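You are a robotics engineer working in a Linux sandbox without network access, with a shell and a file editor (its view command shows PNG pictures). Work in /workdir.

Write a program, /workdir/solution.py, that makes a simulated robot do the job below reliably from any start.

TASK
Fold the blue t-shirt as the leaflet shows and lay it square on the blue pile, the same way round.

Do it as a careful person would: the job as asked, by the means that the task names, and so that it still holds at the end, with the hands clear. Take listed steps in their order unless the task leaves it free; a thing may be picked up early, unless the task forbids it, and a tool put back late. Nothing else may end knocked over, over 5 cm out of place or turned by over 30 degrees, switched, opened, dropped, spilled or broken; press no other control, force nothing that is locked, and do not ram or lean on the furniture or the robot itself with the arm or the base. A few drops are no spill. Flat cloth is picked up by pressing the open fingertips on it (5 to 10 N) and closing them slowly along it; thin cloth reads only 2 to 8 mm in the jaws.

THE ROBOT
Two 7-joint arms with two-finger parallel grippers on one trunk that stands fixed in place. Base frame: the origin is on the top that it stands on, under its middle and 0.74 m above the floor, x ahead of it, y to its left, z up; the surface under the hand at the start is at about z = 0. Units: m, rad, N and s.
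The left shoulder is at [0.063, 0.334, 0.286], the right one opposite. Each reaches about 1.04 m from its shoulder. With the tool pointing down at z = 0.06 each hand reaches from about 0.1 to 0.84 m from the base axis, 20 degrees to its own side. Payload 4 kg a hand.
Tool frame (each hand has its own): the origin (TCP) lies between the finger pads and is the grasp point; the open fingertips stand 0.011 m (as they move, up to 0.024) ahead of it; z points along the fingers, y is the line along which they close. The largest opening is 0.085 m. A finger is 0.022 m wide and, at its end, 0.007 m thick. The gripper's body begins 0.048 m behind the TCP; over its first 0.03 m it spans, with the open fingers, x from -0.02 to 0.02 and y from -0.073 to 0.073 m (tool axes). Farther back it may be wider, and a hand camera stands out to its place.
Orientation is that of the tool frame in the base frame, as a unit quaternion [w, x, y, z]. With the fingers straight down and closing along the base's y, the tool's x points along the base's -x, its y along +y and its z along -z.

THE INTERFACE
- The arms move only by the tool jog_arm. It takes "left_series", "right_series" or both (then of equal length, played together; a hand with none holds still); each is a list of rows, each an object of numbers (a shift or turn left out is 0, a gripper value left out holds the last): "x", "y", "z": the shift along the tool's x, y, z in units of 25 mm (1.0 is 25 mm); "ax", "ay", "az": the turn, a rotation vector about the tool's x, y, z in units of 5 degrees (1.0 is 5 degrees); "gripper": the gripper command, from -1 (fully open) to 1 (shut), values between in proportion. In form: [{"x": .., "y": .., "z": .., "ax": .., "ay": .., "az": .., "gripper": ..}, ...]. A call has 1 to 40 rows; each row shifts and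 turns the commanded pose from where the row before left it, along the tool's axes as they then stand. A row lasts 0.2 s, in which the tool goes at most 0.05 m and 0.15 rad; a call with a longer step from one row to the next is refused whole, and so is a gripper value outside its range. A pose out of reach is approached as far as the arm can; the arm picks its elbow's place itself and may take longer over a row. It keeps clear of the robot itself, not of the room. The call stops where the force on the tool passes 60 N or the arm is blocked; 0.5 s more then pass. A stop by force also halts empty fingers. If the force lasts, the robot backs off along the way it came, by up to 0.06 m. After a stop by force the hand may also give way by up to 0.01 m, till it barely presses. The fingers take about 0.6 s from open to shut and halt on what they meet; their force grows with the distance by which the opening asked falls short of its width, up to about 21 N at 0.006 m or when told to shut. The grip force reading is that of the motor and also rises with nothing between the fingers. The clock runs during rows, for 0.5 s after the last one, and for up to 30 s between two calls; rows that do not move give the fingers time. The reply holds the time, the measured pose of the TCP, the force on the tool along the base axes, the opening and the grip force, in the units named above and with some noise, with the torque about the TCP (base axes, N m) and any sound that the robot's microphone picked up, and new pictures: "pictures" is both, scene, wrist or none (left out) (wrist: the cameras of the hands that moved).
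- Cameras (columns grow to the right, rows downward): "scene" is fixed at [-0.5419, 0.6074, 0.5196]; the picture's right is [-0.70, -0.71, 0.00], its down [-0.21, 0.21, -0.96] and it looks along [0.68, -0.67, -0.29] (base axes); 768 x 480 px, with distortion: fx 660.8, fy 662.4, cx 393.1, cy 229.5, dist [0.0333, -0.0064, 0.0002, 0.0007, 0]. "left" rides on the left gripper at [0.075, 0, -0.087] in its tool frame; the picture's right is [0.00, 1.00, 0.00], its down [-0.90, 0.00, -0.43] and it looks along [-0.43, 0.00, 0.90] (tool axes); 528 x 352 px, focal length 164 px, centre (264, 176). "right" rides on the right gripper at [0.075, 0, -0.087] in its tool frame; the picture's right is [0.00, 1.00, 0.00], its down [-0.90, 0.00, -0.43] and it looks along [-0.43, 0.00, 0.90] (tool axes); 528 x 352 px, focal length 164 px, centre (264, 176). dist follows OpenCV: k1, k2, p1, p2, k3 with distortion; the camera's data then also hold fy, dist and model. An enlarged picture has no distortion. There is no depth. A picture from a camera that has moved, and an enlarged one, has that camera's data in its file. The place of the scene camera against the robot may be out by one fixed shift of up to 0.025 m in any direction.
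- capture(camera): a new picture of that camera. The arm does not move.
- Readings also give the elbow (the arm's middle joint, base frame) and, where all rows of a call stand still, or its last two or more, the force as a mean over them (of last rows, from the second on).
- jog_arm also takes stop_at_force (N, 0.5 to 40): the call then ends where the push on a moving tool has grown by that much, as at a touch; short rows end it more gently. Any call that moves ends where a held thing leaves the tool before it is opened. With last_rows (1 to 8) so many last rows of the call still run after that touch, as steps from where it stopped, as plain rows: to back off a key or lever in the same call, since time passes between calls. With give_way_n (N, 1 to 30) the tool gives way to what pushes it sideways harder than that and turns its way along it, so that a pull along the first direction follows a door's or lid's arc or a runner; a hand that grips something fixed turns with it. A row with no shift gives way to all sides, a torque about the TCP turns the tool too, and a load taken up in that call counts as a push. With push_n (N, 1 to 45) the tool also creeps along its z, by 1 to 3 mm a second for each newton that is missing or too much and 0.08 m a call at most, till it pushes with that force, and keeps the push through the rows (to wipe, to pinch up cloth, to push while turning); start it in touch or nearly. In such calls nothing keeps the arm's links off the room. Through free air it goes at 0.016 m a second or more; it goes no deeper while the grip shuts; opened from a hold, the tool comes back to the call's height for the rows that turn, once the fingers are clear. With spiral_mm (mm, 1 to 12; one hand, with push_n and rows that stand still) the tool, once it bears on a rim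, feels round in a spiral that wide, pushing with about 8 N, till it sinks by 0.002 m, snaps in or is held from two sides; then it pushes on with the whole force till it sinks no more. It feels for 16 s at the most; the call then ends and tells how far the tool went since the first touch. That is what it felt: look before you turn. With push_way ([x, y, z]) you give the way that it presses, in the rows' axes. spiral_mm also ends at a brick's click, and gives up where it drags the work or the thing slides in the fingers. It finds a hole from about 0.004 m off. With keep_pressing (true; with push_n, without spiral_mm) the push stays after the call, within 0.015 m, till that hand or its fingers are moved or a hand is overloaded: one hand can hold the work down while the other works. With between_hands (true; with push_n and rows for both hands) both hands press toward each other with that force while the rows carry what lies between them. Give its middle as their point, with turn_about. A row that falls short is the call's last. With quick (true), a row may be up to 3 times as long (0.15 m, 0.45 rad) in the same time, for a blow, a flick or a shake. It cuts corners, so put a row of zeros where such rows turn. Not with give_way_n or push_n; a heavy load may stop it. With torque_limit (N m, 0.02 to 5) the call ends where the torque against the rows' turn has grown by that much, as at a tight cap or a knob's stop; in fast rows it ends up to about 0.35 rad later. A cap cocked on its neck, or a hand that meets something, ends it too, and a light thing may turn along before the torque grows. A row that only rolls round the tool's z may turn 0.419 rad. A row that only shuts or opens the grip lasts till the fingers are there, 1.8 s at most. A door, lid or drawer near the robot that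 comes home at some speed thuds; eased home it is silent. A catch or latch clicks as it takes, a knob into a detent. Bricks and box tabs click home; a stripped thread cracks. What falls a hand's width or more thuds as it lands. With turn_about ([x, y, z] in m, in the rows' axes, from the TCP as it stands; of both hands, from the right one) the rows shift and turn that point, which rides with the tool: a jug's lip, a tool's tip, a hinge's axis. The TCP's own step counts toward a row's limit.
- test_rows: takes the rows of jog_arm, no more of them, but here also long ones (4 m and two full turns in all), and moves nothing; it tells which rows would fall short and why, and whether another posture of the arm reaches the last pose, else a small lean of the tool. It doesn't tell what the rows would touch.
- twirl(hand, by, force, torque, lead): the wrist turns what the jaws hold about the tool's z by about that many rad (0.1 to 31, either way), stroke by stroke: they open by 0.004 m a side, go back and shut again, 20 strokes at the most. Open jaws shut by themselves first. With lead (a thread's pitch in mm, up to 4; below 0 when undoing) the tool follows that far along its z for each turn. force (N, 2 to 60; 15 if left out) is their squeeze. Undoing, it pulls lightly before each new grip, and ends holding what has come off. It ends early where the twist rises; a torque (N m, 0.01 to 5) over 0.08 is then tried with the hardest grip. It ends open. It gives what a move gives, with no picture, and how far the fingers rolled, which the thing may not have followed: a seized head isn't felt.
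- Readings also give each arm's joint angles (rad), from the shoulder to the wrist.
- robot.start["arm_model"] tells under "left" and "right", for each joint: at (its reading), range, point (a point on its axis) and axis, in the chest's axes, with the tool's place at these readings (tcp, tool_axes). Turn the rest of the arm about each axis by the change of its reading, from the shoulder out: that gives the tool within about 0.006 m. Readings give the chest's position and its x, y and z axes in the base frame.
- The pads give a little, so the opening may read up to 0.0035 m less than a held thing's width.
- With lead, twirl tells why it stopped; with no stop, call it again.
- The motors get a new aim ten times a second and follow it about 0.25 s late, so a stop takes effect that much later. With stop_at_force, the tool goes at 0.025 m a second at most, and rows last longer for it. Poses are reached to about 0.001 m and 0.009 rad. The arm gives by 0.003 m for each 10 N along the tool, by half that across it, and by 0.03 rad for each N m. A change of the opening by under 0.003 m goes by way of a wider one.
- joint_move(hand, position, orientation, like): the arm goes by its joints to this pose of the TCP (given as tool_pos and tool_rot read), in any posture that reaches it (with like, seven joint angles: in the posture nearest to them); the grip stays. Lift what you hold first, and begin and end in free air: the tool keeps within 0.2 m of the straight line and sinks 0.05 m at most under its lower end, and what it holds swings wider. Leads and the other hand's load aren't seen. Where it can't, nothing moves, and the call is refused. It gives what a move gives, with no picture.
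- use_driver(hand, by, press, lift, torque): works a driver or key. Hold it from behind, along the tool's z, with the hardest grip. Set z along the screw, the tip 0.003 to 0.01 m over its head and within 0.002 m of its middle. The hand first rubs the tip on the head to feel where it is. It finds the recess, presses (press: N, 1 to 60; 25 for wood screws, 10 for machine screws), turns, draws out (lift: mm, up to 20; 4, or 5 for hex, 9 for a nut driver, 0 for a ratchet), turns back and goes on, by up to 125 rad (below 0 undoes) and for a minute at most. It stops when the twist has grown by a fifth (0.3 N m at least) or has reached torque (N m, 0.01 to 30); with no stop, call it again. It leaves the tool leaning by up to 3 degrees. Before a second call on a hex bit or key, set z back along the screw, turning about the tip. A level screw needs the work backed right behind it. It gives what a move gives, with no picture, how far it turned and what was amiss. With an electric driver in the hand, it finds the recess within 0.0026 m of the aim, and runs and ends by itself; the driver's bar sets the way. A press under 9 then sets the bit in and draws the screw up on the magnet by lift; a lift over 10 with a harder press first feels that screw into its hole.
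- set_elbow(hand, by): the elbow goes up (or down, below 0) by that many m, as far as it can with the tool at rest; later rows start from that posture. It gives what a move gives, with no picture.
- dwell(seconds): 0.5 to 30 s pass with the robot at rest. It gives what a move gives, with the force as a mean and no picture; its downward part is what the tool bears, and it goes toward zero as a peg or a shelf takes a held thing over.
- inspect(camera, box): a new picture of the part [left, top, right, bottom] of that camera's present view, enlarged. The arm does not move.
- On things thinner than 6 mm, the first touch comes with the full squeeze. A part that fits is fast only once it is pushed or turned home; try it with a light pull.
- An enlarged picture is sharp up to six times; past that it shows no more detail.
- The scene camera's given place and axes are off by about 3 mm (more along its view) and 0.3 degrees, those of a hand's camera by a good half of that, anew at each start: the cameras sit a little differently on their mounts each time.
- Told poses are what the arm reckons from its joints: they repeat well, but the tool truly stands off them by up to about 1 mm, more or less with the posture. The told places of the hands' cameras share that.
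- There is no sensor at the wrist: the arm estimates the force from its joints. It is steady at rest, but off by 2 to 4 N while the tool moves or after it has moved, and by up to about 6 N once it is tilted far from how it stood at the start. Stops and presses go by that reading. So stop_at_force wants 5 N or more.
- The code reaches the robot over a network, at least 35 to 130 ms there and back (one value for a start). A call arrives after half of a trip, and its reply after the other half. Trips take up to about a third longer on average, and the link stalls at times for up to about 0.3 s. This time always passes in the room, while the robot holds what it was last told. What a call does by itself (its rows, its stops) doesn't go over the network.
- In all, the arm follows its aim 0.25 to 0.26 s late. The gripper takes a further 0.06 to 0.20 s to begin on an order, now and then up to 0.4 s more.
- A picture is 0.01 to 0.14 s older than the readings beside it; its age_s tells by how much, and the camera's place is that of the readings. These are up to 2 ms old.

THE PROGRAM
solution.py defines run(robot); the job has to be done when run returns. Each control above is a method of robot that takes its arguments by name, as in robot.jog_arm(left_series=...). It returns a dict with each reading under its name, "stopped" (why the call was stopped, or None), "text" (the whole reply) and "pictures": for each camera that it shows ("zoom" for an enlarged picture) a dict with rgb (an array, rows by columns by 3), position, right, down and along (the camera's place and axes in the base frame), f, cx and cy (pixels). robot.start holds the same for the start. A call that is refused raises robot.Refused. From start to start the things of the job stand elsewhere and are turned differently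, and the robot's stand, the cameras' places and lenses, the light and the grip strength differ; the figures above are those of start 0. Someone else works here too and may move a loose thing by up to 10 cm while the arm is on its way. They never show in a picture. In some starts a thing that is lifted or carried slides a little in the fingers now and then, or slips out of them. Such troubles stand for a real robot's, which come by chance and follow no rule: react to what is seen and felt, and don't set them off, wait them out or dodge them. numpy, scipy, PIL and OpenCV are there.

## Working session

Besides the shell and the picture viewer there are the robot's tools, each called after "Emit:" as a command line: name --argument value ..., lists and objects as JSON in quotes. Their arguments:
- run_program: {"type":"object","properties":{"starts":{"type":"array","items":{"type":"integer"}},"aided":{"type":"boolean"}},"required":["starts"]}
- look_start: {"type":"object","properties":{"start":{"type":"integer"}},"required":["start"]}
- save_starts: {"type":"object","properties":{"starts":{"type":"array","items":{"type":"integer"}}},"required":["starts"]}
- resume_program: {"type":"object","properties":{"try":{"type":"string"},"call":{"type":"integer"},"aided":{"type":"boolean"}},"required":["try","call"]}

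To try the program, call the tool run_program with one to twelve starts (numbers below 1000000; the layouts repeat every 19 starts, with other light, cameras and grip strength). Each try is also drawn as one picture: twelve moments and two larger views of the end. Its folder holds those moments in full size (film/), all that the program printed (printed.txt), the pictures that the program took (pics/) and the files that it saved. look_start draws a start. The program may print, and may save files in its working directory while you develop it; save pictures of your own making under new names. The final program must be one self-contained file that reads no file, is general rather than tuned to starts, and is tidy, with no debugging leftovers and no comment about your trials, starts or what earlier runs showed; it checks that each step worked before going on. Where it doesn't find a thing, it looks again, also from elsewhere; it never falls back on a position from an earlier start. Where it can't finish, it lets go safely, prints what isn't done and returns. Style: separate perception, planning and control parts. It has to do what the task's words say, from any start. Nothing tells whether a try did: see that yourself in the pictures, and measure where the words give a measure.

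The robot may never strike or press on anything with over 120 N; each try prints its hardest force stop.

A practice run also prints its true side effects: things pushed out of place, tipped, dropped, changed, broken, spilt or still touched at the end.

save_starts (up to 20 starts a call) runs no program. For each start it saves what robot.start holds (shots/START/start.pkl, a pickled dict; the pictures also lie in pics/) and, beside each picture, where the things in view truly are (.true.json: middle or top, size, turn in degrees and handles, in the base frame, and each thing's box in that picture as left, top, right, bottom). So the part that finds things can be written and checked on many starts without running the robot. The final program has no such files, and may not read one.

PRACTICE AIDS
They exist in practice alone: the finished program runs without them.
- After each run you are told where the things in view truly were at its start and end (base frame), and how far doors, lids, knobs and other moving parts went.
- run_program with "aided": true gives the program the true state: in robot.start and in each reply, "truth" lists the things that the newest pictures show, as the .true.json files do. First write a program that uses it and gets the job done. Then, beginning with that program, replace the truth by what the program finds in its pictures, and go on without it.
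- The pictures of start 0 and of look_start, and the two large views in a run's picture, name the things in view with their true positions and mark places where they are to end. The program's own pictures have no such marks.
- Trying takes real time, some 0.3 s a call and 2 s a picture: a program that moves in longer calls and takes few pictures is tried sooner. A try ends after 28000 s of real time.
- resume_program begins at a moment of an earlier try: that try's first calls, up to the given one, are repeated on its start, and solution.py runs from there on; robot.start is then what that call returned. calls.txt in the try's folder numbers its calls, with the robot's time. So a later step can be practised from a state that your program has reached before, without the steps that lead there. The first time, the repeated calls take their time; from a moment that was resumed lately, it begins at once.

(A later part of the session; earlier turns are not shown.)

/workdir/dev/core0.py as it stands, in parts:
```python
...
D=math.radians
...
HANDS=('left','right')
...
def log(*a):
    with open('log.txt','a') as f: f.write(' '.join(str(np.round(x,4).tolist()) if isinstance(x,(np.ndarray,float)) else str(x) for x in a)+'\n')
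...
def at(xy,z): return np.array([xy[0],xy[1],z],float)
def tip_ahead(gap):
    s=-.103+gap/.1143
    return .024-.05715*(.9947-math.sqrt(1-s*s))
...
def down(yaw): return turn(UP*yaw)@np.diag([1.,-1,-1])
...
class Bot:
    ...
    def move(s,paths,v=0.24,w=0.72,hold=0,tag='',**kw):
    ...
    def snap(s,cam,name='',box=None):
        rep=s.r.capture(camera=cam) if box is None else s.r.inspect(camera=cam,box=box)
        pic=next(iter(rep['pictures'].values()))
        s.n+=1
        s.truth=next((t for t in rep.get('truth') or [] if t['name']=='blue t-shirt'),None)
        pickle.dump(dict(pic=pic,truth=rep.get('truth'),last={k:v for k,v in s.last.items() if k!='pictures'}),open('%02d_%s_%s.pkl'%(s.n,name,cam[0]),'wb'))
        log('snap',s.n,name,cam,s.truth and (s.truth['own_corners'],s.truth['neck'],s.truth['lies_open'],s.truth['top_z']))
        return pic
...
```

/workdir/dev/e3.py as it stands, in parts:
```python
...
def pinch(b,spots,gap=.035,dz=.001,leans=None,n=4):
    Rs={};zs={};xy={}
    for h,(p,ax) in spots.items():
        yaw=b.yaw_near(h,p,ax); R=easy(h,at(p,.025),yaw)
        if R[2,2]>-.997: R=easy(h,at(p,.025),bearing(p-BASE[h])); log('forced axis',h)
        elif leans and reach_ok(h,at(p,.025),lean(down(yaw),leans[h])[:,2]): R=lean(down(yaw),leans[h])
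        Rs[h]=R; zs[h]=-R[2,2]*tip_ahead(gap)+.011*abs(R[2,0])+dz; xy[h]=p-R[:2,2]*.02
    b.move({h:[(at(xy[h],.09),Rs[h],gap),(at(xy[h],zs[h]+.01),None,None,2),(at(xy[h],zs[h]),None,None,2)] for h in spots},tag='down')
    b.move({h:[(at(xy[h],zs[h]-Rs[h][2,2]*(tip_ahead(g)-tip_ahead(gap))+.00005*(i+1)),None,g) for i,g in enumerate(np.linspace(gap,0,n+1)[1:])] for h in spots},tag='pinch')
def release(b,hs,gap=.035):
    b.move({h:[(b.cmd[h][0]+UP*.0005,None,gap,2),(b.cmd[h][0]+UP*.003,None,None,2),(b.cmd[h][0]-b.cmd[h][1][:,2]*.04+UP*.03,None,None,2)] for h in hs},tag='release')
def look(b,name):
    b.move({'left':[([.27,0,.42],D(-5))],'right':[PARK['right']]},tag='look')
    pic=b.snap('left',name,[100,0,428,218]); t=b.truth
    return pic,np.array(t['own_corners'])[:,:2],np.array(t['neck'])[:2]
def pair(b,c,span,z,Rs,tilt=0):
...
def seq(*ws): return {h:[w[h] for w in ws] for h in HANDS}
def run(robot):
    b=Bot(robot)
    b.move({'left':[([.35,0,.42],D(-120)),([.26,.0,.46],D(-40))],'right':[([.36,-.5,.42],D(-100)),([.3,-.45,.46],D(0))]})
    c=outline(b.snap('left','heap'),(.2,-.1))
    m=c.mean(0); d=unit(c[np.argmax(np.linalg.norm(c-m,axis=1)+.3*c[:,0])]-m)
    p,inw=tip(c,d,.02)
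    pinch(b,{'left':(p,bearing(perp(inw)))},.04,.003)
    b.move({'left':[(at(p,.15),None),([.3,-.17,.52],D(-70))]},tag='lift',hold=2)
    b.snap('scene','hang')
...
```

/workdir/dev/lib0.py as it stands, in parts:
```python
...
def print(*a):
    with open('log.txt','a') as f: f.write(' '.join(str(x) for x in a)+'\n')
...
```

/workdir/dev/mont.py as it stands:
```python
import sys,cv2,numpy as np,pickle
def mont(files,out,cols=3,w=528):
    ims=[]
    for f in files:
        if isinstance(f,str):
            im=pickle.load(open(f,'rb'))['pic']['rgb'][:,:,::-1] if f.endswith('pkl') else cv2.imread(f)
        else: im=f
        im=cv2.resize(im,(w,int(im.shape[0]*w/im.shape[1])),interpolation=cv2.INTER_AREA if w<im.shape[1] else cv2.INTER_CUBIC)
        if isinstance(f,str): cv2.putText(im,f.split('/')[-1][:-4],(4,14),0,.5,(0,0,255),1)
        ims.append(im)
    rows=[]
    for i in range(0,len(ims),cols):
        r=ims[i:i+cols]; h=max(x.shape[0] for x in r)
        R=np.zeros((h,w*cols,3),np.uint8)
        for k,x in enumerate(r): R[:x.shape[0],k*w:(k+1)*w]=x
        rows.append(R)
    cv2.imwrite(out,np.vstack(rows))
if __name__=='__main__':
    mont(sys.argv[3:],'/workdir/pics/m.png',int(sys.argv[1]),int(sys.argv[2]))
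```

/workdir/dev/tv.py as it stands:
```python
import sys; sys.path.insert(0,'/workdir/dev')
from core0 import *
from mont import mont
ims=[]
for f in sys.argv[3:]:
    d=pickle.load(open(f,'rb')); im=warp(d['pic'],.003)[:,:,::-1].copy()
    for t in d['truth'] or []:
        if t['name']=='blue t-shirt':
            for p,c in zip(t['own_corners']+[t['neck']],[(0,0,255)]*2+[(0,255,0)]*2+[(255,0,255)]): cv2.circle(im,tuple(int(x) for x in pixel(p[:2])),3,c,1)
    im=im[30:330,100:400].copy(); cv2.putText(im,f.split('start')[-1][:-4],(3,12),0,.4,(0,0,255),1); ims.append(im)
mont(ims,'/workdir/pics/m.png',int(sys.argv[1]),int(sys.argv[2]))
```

```bash
cd /workdir; sed -i 's/im\[70:340,100:420\]/im[30:330,100:400]/' dev/tv.py; python3 dev/tv.py 9 222 $(for s in 11 30 49 68 87 106 125 144 163 182 201 220; do ls runs/007_start$s/*_{strip,laid}*.pkl; [ $s = 11 ] && ls runs/007_start11/*heap*; done); grep -v snap runs/007_start30/log.txt | sed -E 's/ e\[[^]]*\]//g' | cut -c1-170 | head -36; grep -h '|' runs/007*/log.txt | cut -c1-110 | sed -E 's/[0-9]+/N/g' | sort | uniq -c | sort -rn | head -20
```

```text
 t=5.2 real=5 l p[0.2595, -0.0005, 0.4598] F[0.7, -0.8, -0.1] g85.3 r p[0.3004, -0.4495, 0.4604] F[-0.5, -1.9, -0.3] g85.3
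down t=8.6 real=28 l p[0.2569, -0.253, 0.0264] F[2.3, -0.2, 2.1] g40.3 r p[0.3006, -0.4497, 0.4602] F[-1.4, -0.7, 0.1] g85.3
pinch t=10.6 real=66 l p[0.2566, -0.2529, 0.0281] F[1.5, -0.4, 1.9] g7.5 r p[0.3006, -0.4497, 0.4602] F[-1.1, -0.8, 0.5] g85.3
lift t=13.8 real=140 l p[0.2996, -0.17, 0.5203] F[0.4, -0.4, -0.3] g7.5 r p[0.3006, -0.4496, 0.4602] F[-1.4, -0.7, 1.5] g85.3
strip t=17.0 real=201 l p[0.2997, 0.1799, 0.2707] F[3.0, -0.3, 2.8] g7.5 r p[0.2506, -0.1597, 0.3505] F[-2.1, -2.1, 1.0] g85.3
far [0.2161, -0.0145] sleeve [0.306, 0.016] [0.306, 0.018]
down t=20.4 real=266 l p[0.2998, 0.1794, 0.2707] F[2.3, 0.5, 1.6] g7.5 r p[0.3023, 0.0278, 0.0262] F[-0.8, -1.6, 7.5] g35.6
pinch t=27.5 real=412 l p[0.2997, 0.1794, 0.2707] F[2.5, 0.5, 1.5] g7.5 r p[0.3019, 0.0281, 0.0279] F[-0.3, -0.8, 5.4] g8.1
 t=28.7 real=431 l p[0.3001, 0.1494, 0.3309] F[3.0, 0.2, -0.6] g7.5 r p[0.3018, 0.0268, 0.1505] F[-0.3, -0.1, -0.3] g2.9
up t=30.7 real=464 l p[0.2503, 0.1796, 0.3603] F[2.1, -1.7, -1.6] g7.5 r p[0.2494, -0.1793, 0.36] F[-0.7, 1.1, -1.0] g2.9
stretch0.39 t=31.4 real=479 l p[0.2498, 0.1938, 0.3602] F[0.3, -3.9, -1.8] g7.5 r p[0.25, -0.1934, 0.3607] F[-2.3, 3.4, 0.7] g2.9
stretch0.41 t=32.2 real=497 l p[0.2498, 0.2028, 0.3602] F[1.0, -6.1, -2.1] g7.5 r p[0.2498, -0.2033, 0.3611] F[-1.6, 6.1, -0.6] g2.9
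lay t=35.7 real=574 l p[0.5302, 0.2016, 0.0461] F[1.0, -4.6, 1.1] g7.5 r p[0.5308, -0.2028, 0.0455] F[-3.1, 3.3, 2.7] g2.9
release t=38.3 real=595 l p[0.5298, 0.2044, 0.1154] F[1.2, -0.6, 0.1] g49.7 r p[0.5302, -0.2048, 0.1156] F[-0.7, -0.1, -0.2] g50.4
look t=41.1 real=600 l p[0.2701, -0.0004, 0.4203] F[2.5, -0.1, 0.0] g49.7 r p[0.3002, -0.2992, 0.4212] F[-0.9, -0.4, 0.1] g50.4
down t=44.3 real=608 l p[0.3377, 0.0327, 0.0256] F[0.3, -0.5, 5.3] g34.8 r p[0.4564, -0.1691, 0.0263] F[-2.0, -1.3, 7.7] g35.6
pinch t=51.4 real=667 l p[0.3372, 0.0327, 0.0269] F[1.3, -0.4, 2.2] g3.1 r p[0.4568, -0.1687, 0.0279] F[-0.5, -1.2, 6.2] g6.0
up2 t=55.1 real=694 l p[0.5398, 0.1267, 0.4796] F[0.9, -0.5, -0.7] g3.1 r p[0.5406, -0.1267, 0.4801] F[-3.2, 1.0, 0.2] g3.1
lay2 t=59.2 real=720 l p[0.1396, 0.1271, 0.0505] F[3.7, -1.1, 1.2] g3.1 r p[0.1398, -0.1276, 0.0514] F[0.1, -1.8, 1.4] g3.1
release t=61.5 real=730 l p[0.1506, 0.1279, 0.1192] F[1.4, 0.3, 0.2] g35.1 r p[0.1504, -0.1271, 0.1194] F[-0.5, -2.0, 0.1] g35.1
look t=63.7 real=733 l p[0.2694, -0.0001, 0.4205] F[1.8, -0.6, -0.6] g35.1 r p[0.3, -0.3001, 0.4203] F[-2.0, 0.2, 0.0] g35.1
 t=64.5 real=734 l p[0.2694, -0.0005, 0.4204] F[1.9, 0.0, -0.3] g35.1 r p[0.3001, -0.2997, 0.4198] F[-1.4, 0.5, -0.3] g35.1
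down t=67.5 real=743 l p[0.3985, 0.1104, 0.0277] F[0.3, 2.4, 7.4] g35.6 r p[0.3, -0.2998, 0.4199] F[-1.3, 0.5, 0.4] g35.1
pinch t=69.2 real=757 l p[0.3989, 0.1106, 0.0288] F[1.2, 1.7, 7.2] g6.0 r p[0.3, -0.2998, 0.4199] F[-1.0, 0.3, 0.5] g35.1
fold t=71.0 real=771 l p[0.3929, 0.0358, 0.0377] F[0.7, 0.9, 3.3] g6.0 r p[0.3, -0.2998, 0.4198] F[-1.0, -0.1, 0.2] g35.1
release t=73.2 real=785 l p[0.3932, 0.0365, 0.1082] F[-0.8, -0.6, -1.0] g34.8 r p[0.3001, -0.2998, 0.4198] F[-1.2, 0.4, 0.5] g35.1
forced axis left
down t=76.4 real=793 l p[0.1369, 0.1169, 0.0272] F[0.4, -0.4, 1.0] g34.8 r p[0.3, -0.2998, 0.4199] F[-1.4, -0.8, 0.5] g35.1
pinch t=78.6 real=815 l p[0.1368, 0.1165, 0.028] F[0.4, -1.0, 0.6] g3.6 r p[0.3001, -0.2998, 0.4198] F[-1.4, -0.7, 0.6] g35.1
fold t=80.4 real=832 l p[0.133, 0.0619, 0.038] F[0.9, 0.8, 1.0] g3.6 r p[0.3, -0.2998, 0.4198] F[-2.2, -0.6, 1.4] g35.1
release t=83.0 real=888 l p[0.1357, 0.0569, 0.1081] F[1.2, -0.4, -0.6] g35.6 r p[0.3001, -0.2997, 0.4198] F[-2.1, -1.2, 2.2] g35.1
look t=85.3 real=891 l p[0.2705, 0.0004, 0.4212] F[3.2, 0.1, -1.5] g35.6 r p[0.3001, -0.2998, 0.4198] F[-1.2, -1.3, 1.1] g35.1
 t=87.7 real=895 l p[0.3007, 0.2187, 0.4207] F[1.0, 0.7, 0.6] g35.6 r p[0.3001, -0.2998, 0.4198] F[-0.4, -0.1, 0.4] g35.1
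down t=90.8 real=917 l p[0.3006, 0.2187, 0.4208] F[1.1, 0.6, 1.5] g35.6 r p[0.3742, -0.0935, 0.027] F[-2.1, -1.3, 8.3] g35.6
pinch t=92.9 real=941 l p[0.3006, 0.2188, 0.4208] F[1.0, 0.3, 1.4] g35.6 r p[0.3744, -0.0937, 0.028] F[-2.1, -2.2, 8.3] g6.0
fold t=94.7 real=959 l p[0.3007, 0.2187, 0.4207] F[1.0, 0.4, 1.3] g35.6 r p[0.3726, -0.1074, 0.0366] F[-1.6, -0.1, 0.1] g6.0
     33    | stops so far: N
     18    | stops so far: N, the hardest at N N
      8    | right hand out of reach, approached as far as the arm can: row N (row N: the arm would meet the other arm
      7    | left hand out of reach, approached as far as the arm can: row N (row N: the arm would meet the other arm;
      4    | right hand out of reach, approached as far as the arm can: row N (row N: joint N at its end (N is at the 
      4    | left hand out of reach, approached as far as the arm can: row N (row N: joint N at its end (N is at the s
      3    | stopped in row N (left hand): the force on the tool passed its limit at N N (the readings are from after
      3    | stopped in row N (left hand): the force on the tool passed its limit at N N (the readings are from afte
      2    | stopped in row N (left hand): the arm was blocked (arm near the other arm); the commanded pose is now the
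      1    | stopped in row N (right hand): the held thing left the tool; the commanded pose is now the measured one
      1    | stopped in row N (right hand): the arm was blocked; the commanded pose is now the measured one
      1    | stopped in row N (right hand): the arm was blocked (hand on the other arm); the commanded pose is now the
      1    | stopped in row N (left hand): the arm was blocked; the commanded pose is now the measured one
      1    | stopped in row N (left hand): the arm was blocked (hand on the other arm); the commanded pose is now the 
      1    | stopped in row N (left hand): the arm was blocked (hand on the other arm); the commanded pose is now the
      1    | right hand out of reach, approached as far as the arm can: row N (row N: the arm would meet the robot's b
```

View /workdir/pics/m.png

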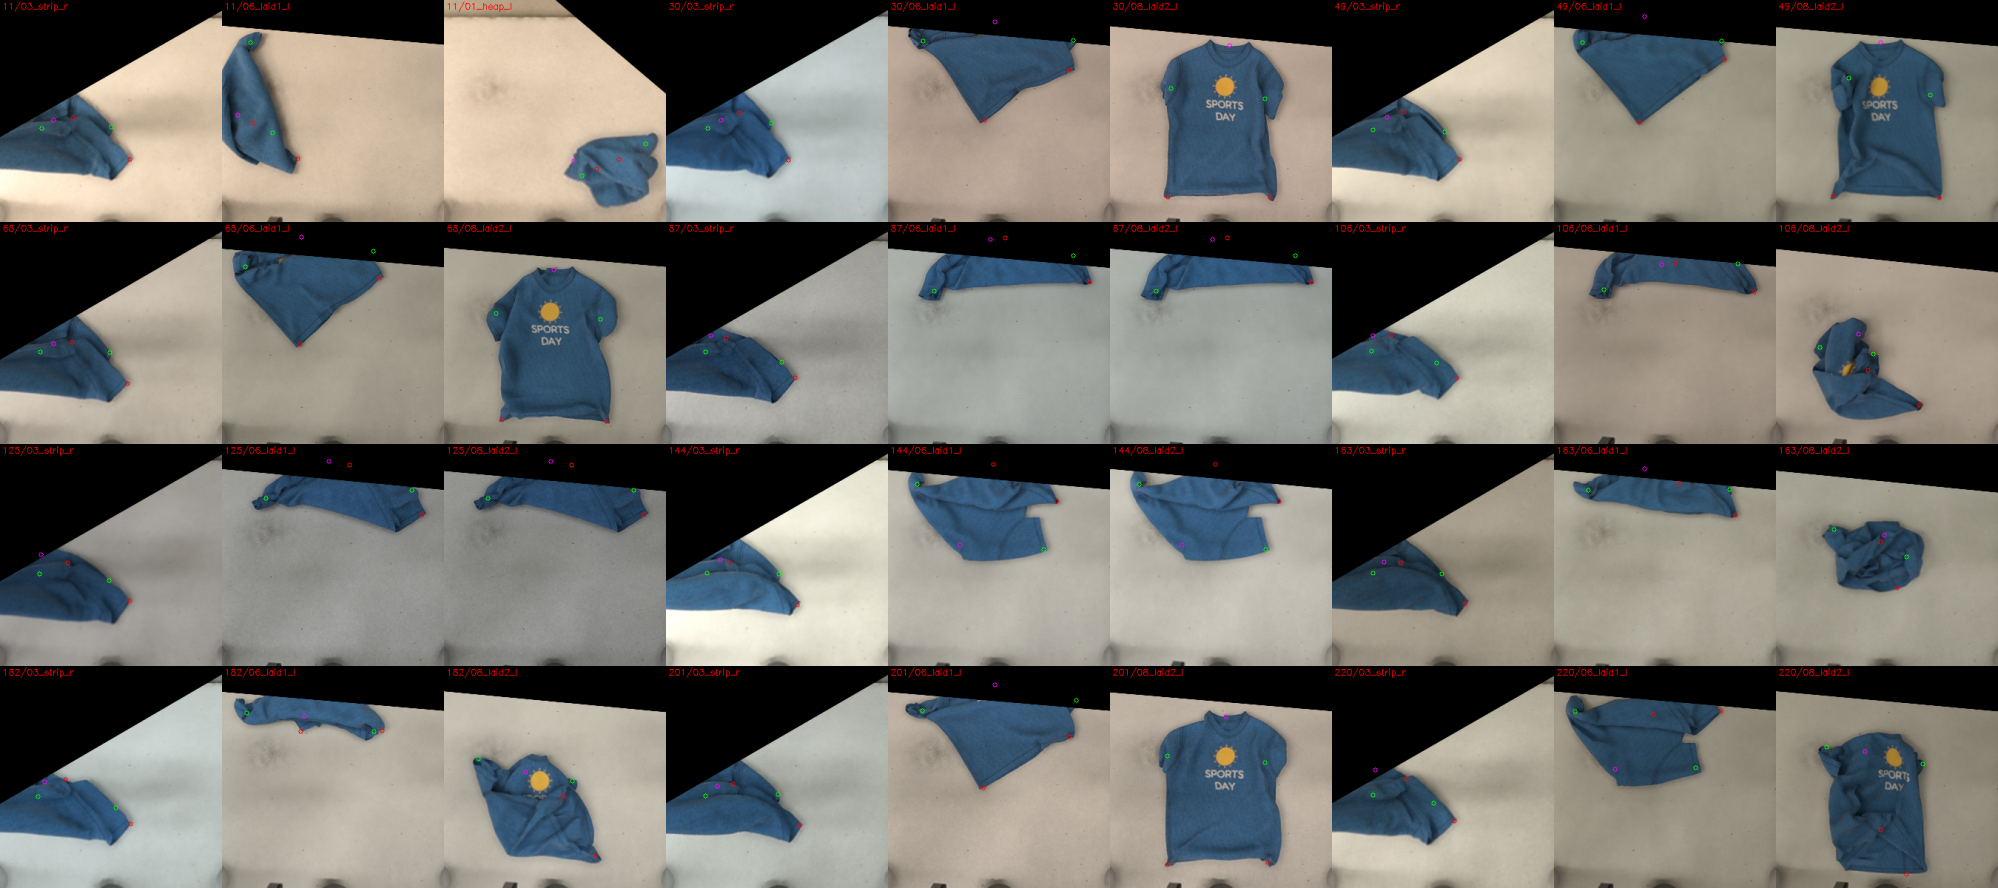

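```bash
cd /workdir; python3 dev/tv.py 5 330 $(for s in 30 68 49 201; do ls runs/007_start$s/*_{laid2,side,hem,turned}*.pkl 2>/dev/null; done); cp pics/m.png pics/m1.png; python3 dev/mont.py 4 500 runs/007_start{30,68}/*_{taut_s,hang2,packet_s,laid2}*.pkl runs/007_start{87,144,163,106}/*taut_l*; grep -h pinch runs/007_start*/log.txt -B1 | grep -o -E '^(down|pinch) t=[0-9.]+' | awk -F= '/down/{t=$2}/pinch/{printf "%.1f ",$2-t}'
```

```text
6.8 2.2 2.2 11.4 7.1 2.2 2.1 19.9 6.7 2.0 20.3 11.5 2.2 7.2 2.4 6.8 16.3 11.5 6.8 7.0 6.9 2.2 16.0 23.0 2.2 2.4 2.6 2.0 7.1 7.1 1.7 2.2 2.1 7.0 7.3 25.0 2.0 6.8 2.1 6.6 2.0 7.2 2.5 15.0 6.4 7.0 7.7 2.1 7.0 2.2 2.7 6.8 2.7 6.8 2.3 22.4 
```

View /workdir/pics/m1.png

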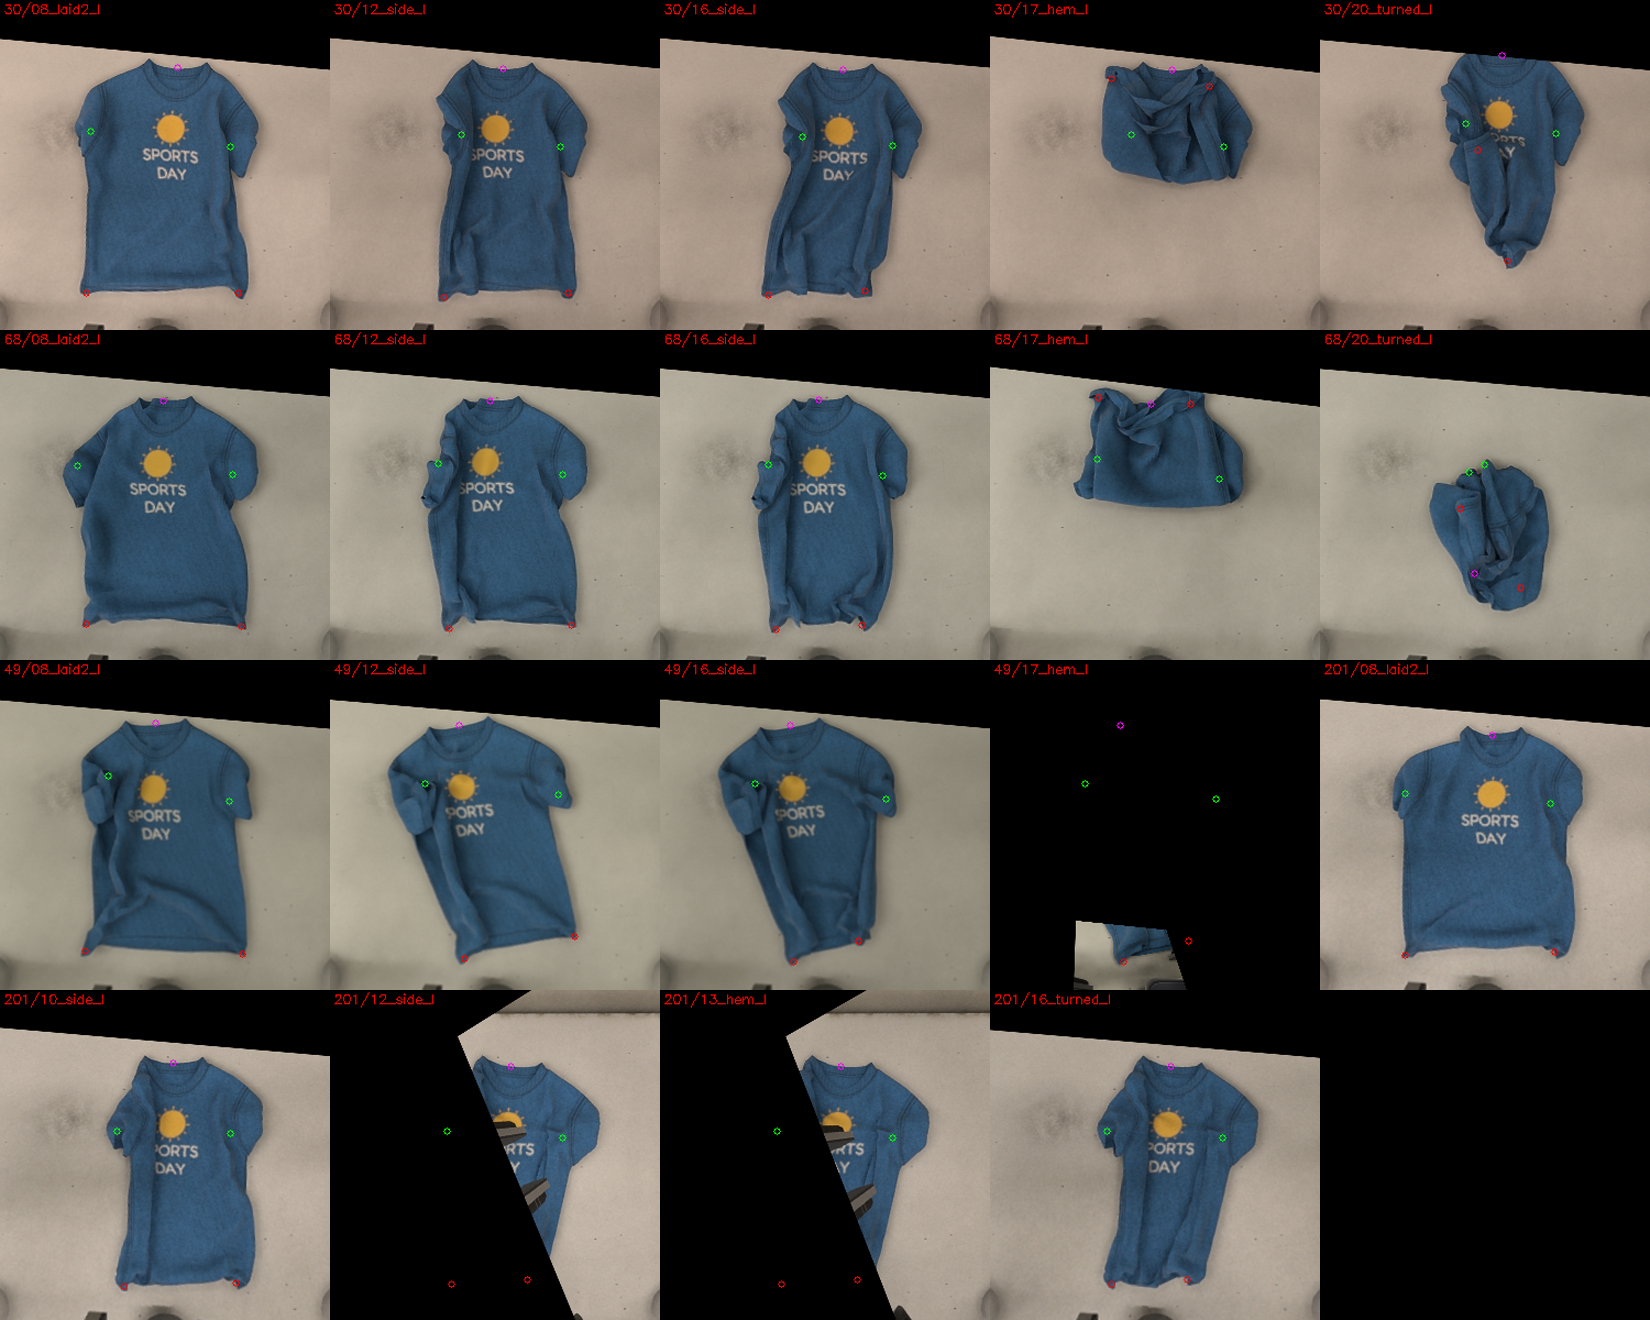

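View /workdir/pics/m.png

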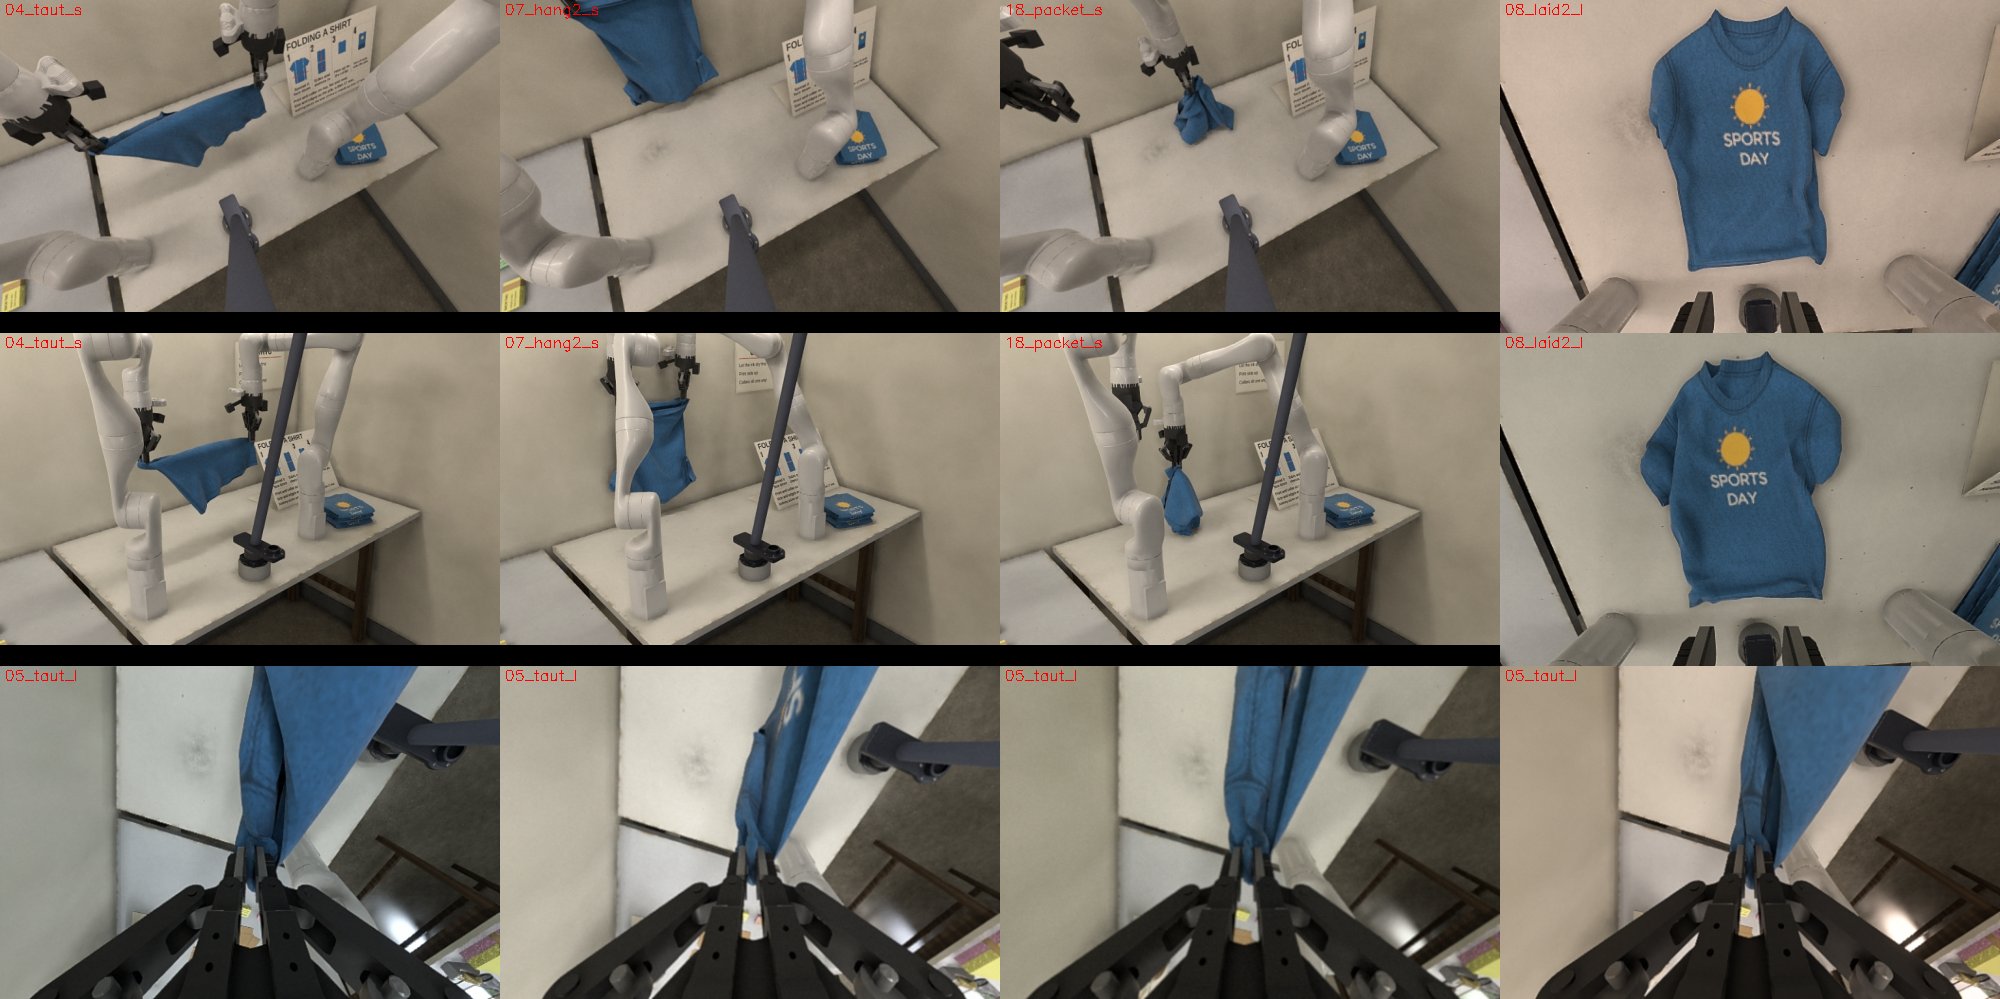

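```bash
cd /workdir
sed -n 26,31p runs/007_start30/calls.txt
python3 - <<'EOF'
s=open('/workdir/dev/e3.py').read()
s=s[:s.index('def run(robot)')]
s=s.replace("""    b.move({h:[(at(xy[h],zs[h]-Rs[h][2,2]*(tip_ahead(g)-tip_ahead(gap))+.00005*(i+1)),None,g) for i,g in enumerate(np.linspace(gap,0,n+1)[1:])] for h in spots},tag='pinch')""",
"""    b.move({h:[(at(xy[h],zs[h]+.0005),None,0)] for h in spots},tag='pinch')""")
s=s.replace("[([.27,0,.42],D(-5))]","[([.33,0,.44],D(-3))]").replace("[100,0,428,218]","[90,0,438,232]")
open('/workdir/dev/ex.py','w').write(s)
EOF
cat > dev/e4.py <<'EOF'
def run(robot):
    b=Bot(robot)
    L=np.array([.485,.108]); R=np.array([.457,-.127])
    pinch(b,{'left':(L,D(20)),'right':(R,D(-35))},.035,.0015)
    b.snap('left','pinched');b.snap('right','pinched')
    sp=np.linalg.norm(L-R)+.004; Rs={'left':down(D(-65)),'right':down(D(65))}
    b.move(seq(pair(b,(.42,0),sp,.2,Rs),pair(b,(.42,0),sp,.44,Rs),pair(b,(.54,0),sp,.45,Rs)),tag='up2',hold=2)
    b.snap('scene','hang2');b.snap('left','hang2')
    b.move(seq(pair(b,(.4,0),sp,.33,Rs),pair(b,(.27,0),sp,.18,Rs),pair(b,(.17,0),sp,.045,Rs)),tag='lay2',v=.2)
    release(b,HANDS)
    look(b,'laid3')
EOF
cat dev/core0.py dev/ex.py dev/e4.py > solution.py
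```

```text
26 61.5 s jog_arm
27 63.7 s jog_arm
28 63.7 s inspect
29 64.5 s jog_arm
30 67.5 s jog_arm
31 69.2 s jog_arm
```

```bash
cd /workdir; ls dev runs; cat dev/core0.py
```

```text
dev:
core0.py
e1.py
e2.py
e3.py
e4.py
ex.py
kin.py
lib0.py
mont.py
top.py
tv.py

runs:
002_start0
003_start0
004_start0
004_start16
004_start5
004_start8
005_start0
005_start11
005_start3
005_start7
006_start0
006_start11
006_start18
006_start19
006_start26
006_start30
006_start37
006_start49
006_start6
006_start7
007_start106
007_start11
007_start125
007_start144
007_start163
007_start182
007_start201
007_start220
007_start30
007_start49
007_start68
007_start87
import math, time, pickle, os
import numpy as np, cv2
from scipy import ndimage
from scipy.spatial.transform import Rotation
D=math.radians
UP=np.array([0,0,1.])
HANDS=('left','right')
OTHER={'left':'right','right':'left'}
T0=time.time()
def log(*a):
    with open('log.txt','a') as f: f.write(' '.join(str(np.round(x,4).tolist()) if isinstance(x,(np.ndarray,float)) else str(x) for x in a)+'\n')
def turn(v): return cv2.Rodrigues(np.asarray(v,float))[0]
def turn_of(R): return Rotation.from_matrix(R).as_rotvec()
def unit(v): return np.asarray(v,float)/max(np.linalg.norm(v),1e-9)
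def heading(a): return np.array([math.cos(a),math.sin(a)])
def bearing(v): return math.atan2(v[1],v[0])
def wrap(a,period=2*math.pi): return (a+period/2)%period-period/2
def perp(v): return np.array([-v[1],v[0]])
def at(xy,z): return np.array([xy[0],xy[1],z],float)
def tip_ahead(gap):
    s=-.103+gap/.1143
    return .024-.05715*(.9947-math.sqrt(1-s*s))
BASE={'left':np.array([.06,.33]),'right':np.array([.06,-.33])}
def down(yaw): return turn(UP*yaw)@np.diag([1.,-1,-1])
def lean(R,v):
    return turn([v[1],-v[0],0])@R
def reach_ok(h,p,z):
    w=p-.3095*z-at(BASE[h],.2858); d=np.linalg.norm(w)
    if not .255<d<.715: return False
    q4=math.acos((d*d-.4208**2-.3143**2)/(2*.4208*.3143))
    a=math.atan2(math.hypot(*w[:2]),w[2])-math.asin(.3143*math.sin(q4)/d)+q4
    return at(unit(w[:2])*math.sin(a),math.cos(a))@z>math.cos(1.93)
def easy(h,p,yaw):
    out=unit(p[:2]-BASE[h])
    for t in sorted(range(-40,100,4),key=abs):
        R=lean(down(yaw),out*D(t))
        if reach_ok(h,p,R[:,2]): return R
    return down(yaw)
def project(pic,P):
    d=np.asarray(P,float)-pic['position']
    z=np.maximum(d@pic['along'],1e-4)
    return np.stack([pic['cx']+pic['f']*(d@pic['right'])/z,pic['cy']+pic['f']*(d@pic['down'])/z],-1)
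RES=.002; X0,X1,Y0,Y1=-.1,.7,-.5,.5
def warp(pic,z=0.):
    X,Y=np.meshgrid(np.arange(X1,X0,-RES),np.arange(Y1,Y0,-RES),indexing='ij')
    uv=project(pic,np.stack([X,Y,X*0+z],-1)).astype(np.float32)-.5
    return cv2.remap(pic['rgb'],uv[...,0],uv[...,1],cv2.INTER_LINEAR)
def world(px): px=np.asarray(px,float); return np.stack([X1-px[...,1]*RES,Y1-px[...,0]*RES],-1)
def pixel(p): p=np.asarray(p,float); return np.stack([(Y1-p[...,1])/RES,(X1-p[...,0])/RES],-1)
def cloth(rgb):
    r,g,b=np.moveaxis(rgb.astype(np.float32),-1,0)
    return ((b-r)/(b+r+12)>.2)|((r-b)/(b+r+12)>.33)
def outline(pic,near=(.25,-.05)):
    m=cloth(warp(pic,.003)).astype(np.uint8)
    m=cv2.morphologyEx(m,cv2.MORPH_CLOSE,np.ones((3,3),np.uint8))
    cs=[c for c in cv2.findContours(m,cv2.RETR_EXTERNAL,cv2.CHAIN_APPROX_NONE)[0] if cv2.contourArea(c)*RES**2>.006]
    c=min(cs,key=lambda c:np.linalg.norm(world(c[:,0]).mean(0)-near))
    return world(c[:,0])
class Bot:
    def __init__(s,robot):
        s.r=robot; s.last=robot.start; s.n=0
        if 'left_tool_pos' not in s.last: s.last=robot.dwell(seconds=.5)
        s.cmd={h:s.pose(h) for h in HANDS}
        s.gap={h:s.last[h+'_finger_gap'] for h in HANDS}
    def pose(s,h):
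        return np.array(s.last[h+'_tool_pos']),Rotation.from_quat(np.roll(s.last[h+'_tool_rot'],-1)).as_matrix()
    def note(s,rep,tag=''):
        s.last=l=rep
        log(tag,'t=%.1f real=%.0f'%(l['clock'],time.time()-T0),*['%s p%s e%s F%s g%.1f'%(h[0],l[h+'_tool_pos'],np.round((s.pose(h)[0]-s.cmd[h][0])*1000,1).tolist(),l[h+'_wrist_force'],l[h+'_finger_gap']*1000) for h in HANDS])
        for line in rep.get('text','').split('\n'):
            if not line.startswith(('clock','left_','right_','chest','left joints','right joints','head pan')): log('   |',line)
        return rep
    def move(s,paths,v=0.24,w=0.72,hold=0,tag='',**kw):
        rows={h:[] for h in paths}
        for i in range(len(next(iter(paths.values())))):
            n=1; tg={}
            for h in paths:
                wp=tuple(paths[h][i])+(None,None,None); p0,R0=s.cmd[h]
                p=p0 if wp[0] is None else np.array(wp[0],float); R=R0 if wp[1] is None else wp[1]
                if np.ndim(R)==0: R=easy(h,p,R)
                rv=turn_of(R0.T@R)
                n=max(n,math.ceil(np.linalg.norm(p-p0)/(v*.2)),math.ceil(np.linalg.norm(rv)/(w*.2)),wp[3] or 1)
                tg[h]=(p,R,rv,wp[2])
            for h in paths:
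                p,R,rv,g=tg[h]; p0,Rk=s.cmd[h]
                for k in range(n):
                    row=dict(zip(('x','y','z','ax','ay','az'),map(float,(*(Rk.T@(p-p0)/n/.025),*(rv/n/D(5))))))
                    if g is not None: row['gripper']=float(np.clip(1-2*(s.gap[h]+(g-s.gap[h])*(k+1)/n)/.085,-1,1))
                    rows[h].append(row); Rk=Rk@turn(rv/n)
                s.cmd[h]=(p,R)
                if g is not None: s.gap[h]=g
        for h in rows: rows[h]+=[{'x':0.}]*hold
        for i in range(0,len(next(iter(rows.values()))),40):
            rep=s.note(s.r.jog_arm(**{h+'_series':rows[h][i:i+40] for h in rows},**kw),tag)
            if rep['stopped']: break
        for h in rows:
            if rep['stopped'] or 'push_n' in kw or np.linalg.norm(s.pose(h)[0]-s.cmd[h][0])>.012: s.cmd[h]=s.pose(h)
        return rep
    def snap(s,cam,name='',box=None):
        rep=s.r.capture(camera=cam) if box is None else s.r.inspect(camera=cam,box=box)
        pic=next(iter(rep['pictures'].values()))
        s.n+=1
        s.truth=next((t for t in rep.get('truth') or [] if t['name']=='blue t-shirt'),None)
        pickle.dump(dict(pic=pic,truth=rep.get('truth'),last={k:v for k,v in s.last.items() if k!='pictures'}),open('%02d_%s_%s.pkl'%(s.n,name,cam[0]),'wb'))
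        log('snap',s.n,name,cam,s.truth and (s.truth['own_corners'],s.truth['neck'],s.truth['lies_open'],s.truth['top_z']))
        return pic
    def yaw_near(s,h,xy,axis):
        az=bearing(xy-BASE[h]); return az+wrap(axis+math.pi/2-az,math.pi)
    def pinch(s,spots,gap=.035):
        yaw={h:s.yaw_near(h,*spots[h]) for h in spots}
        s.move({h:[(at(spots[h][0],.09),yaw[h],gap),(at(spots[h][0],.04),None,None,2),(at(spots[h][0],tip_ahead(gap)+.002),None)] for h in spots},tag='down')
        s.move({h:[(None,None,None,2),(None,None,0,4)] for h in spots},push_n=7,tag='pinch')
        return yaw
START=int(os.getcwd().split('start')[-1].split('_')[0]) if 'start' in os.getcwd() else 0
```

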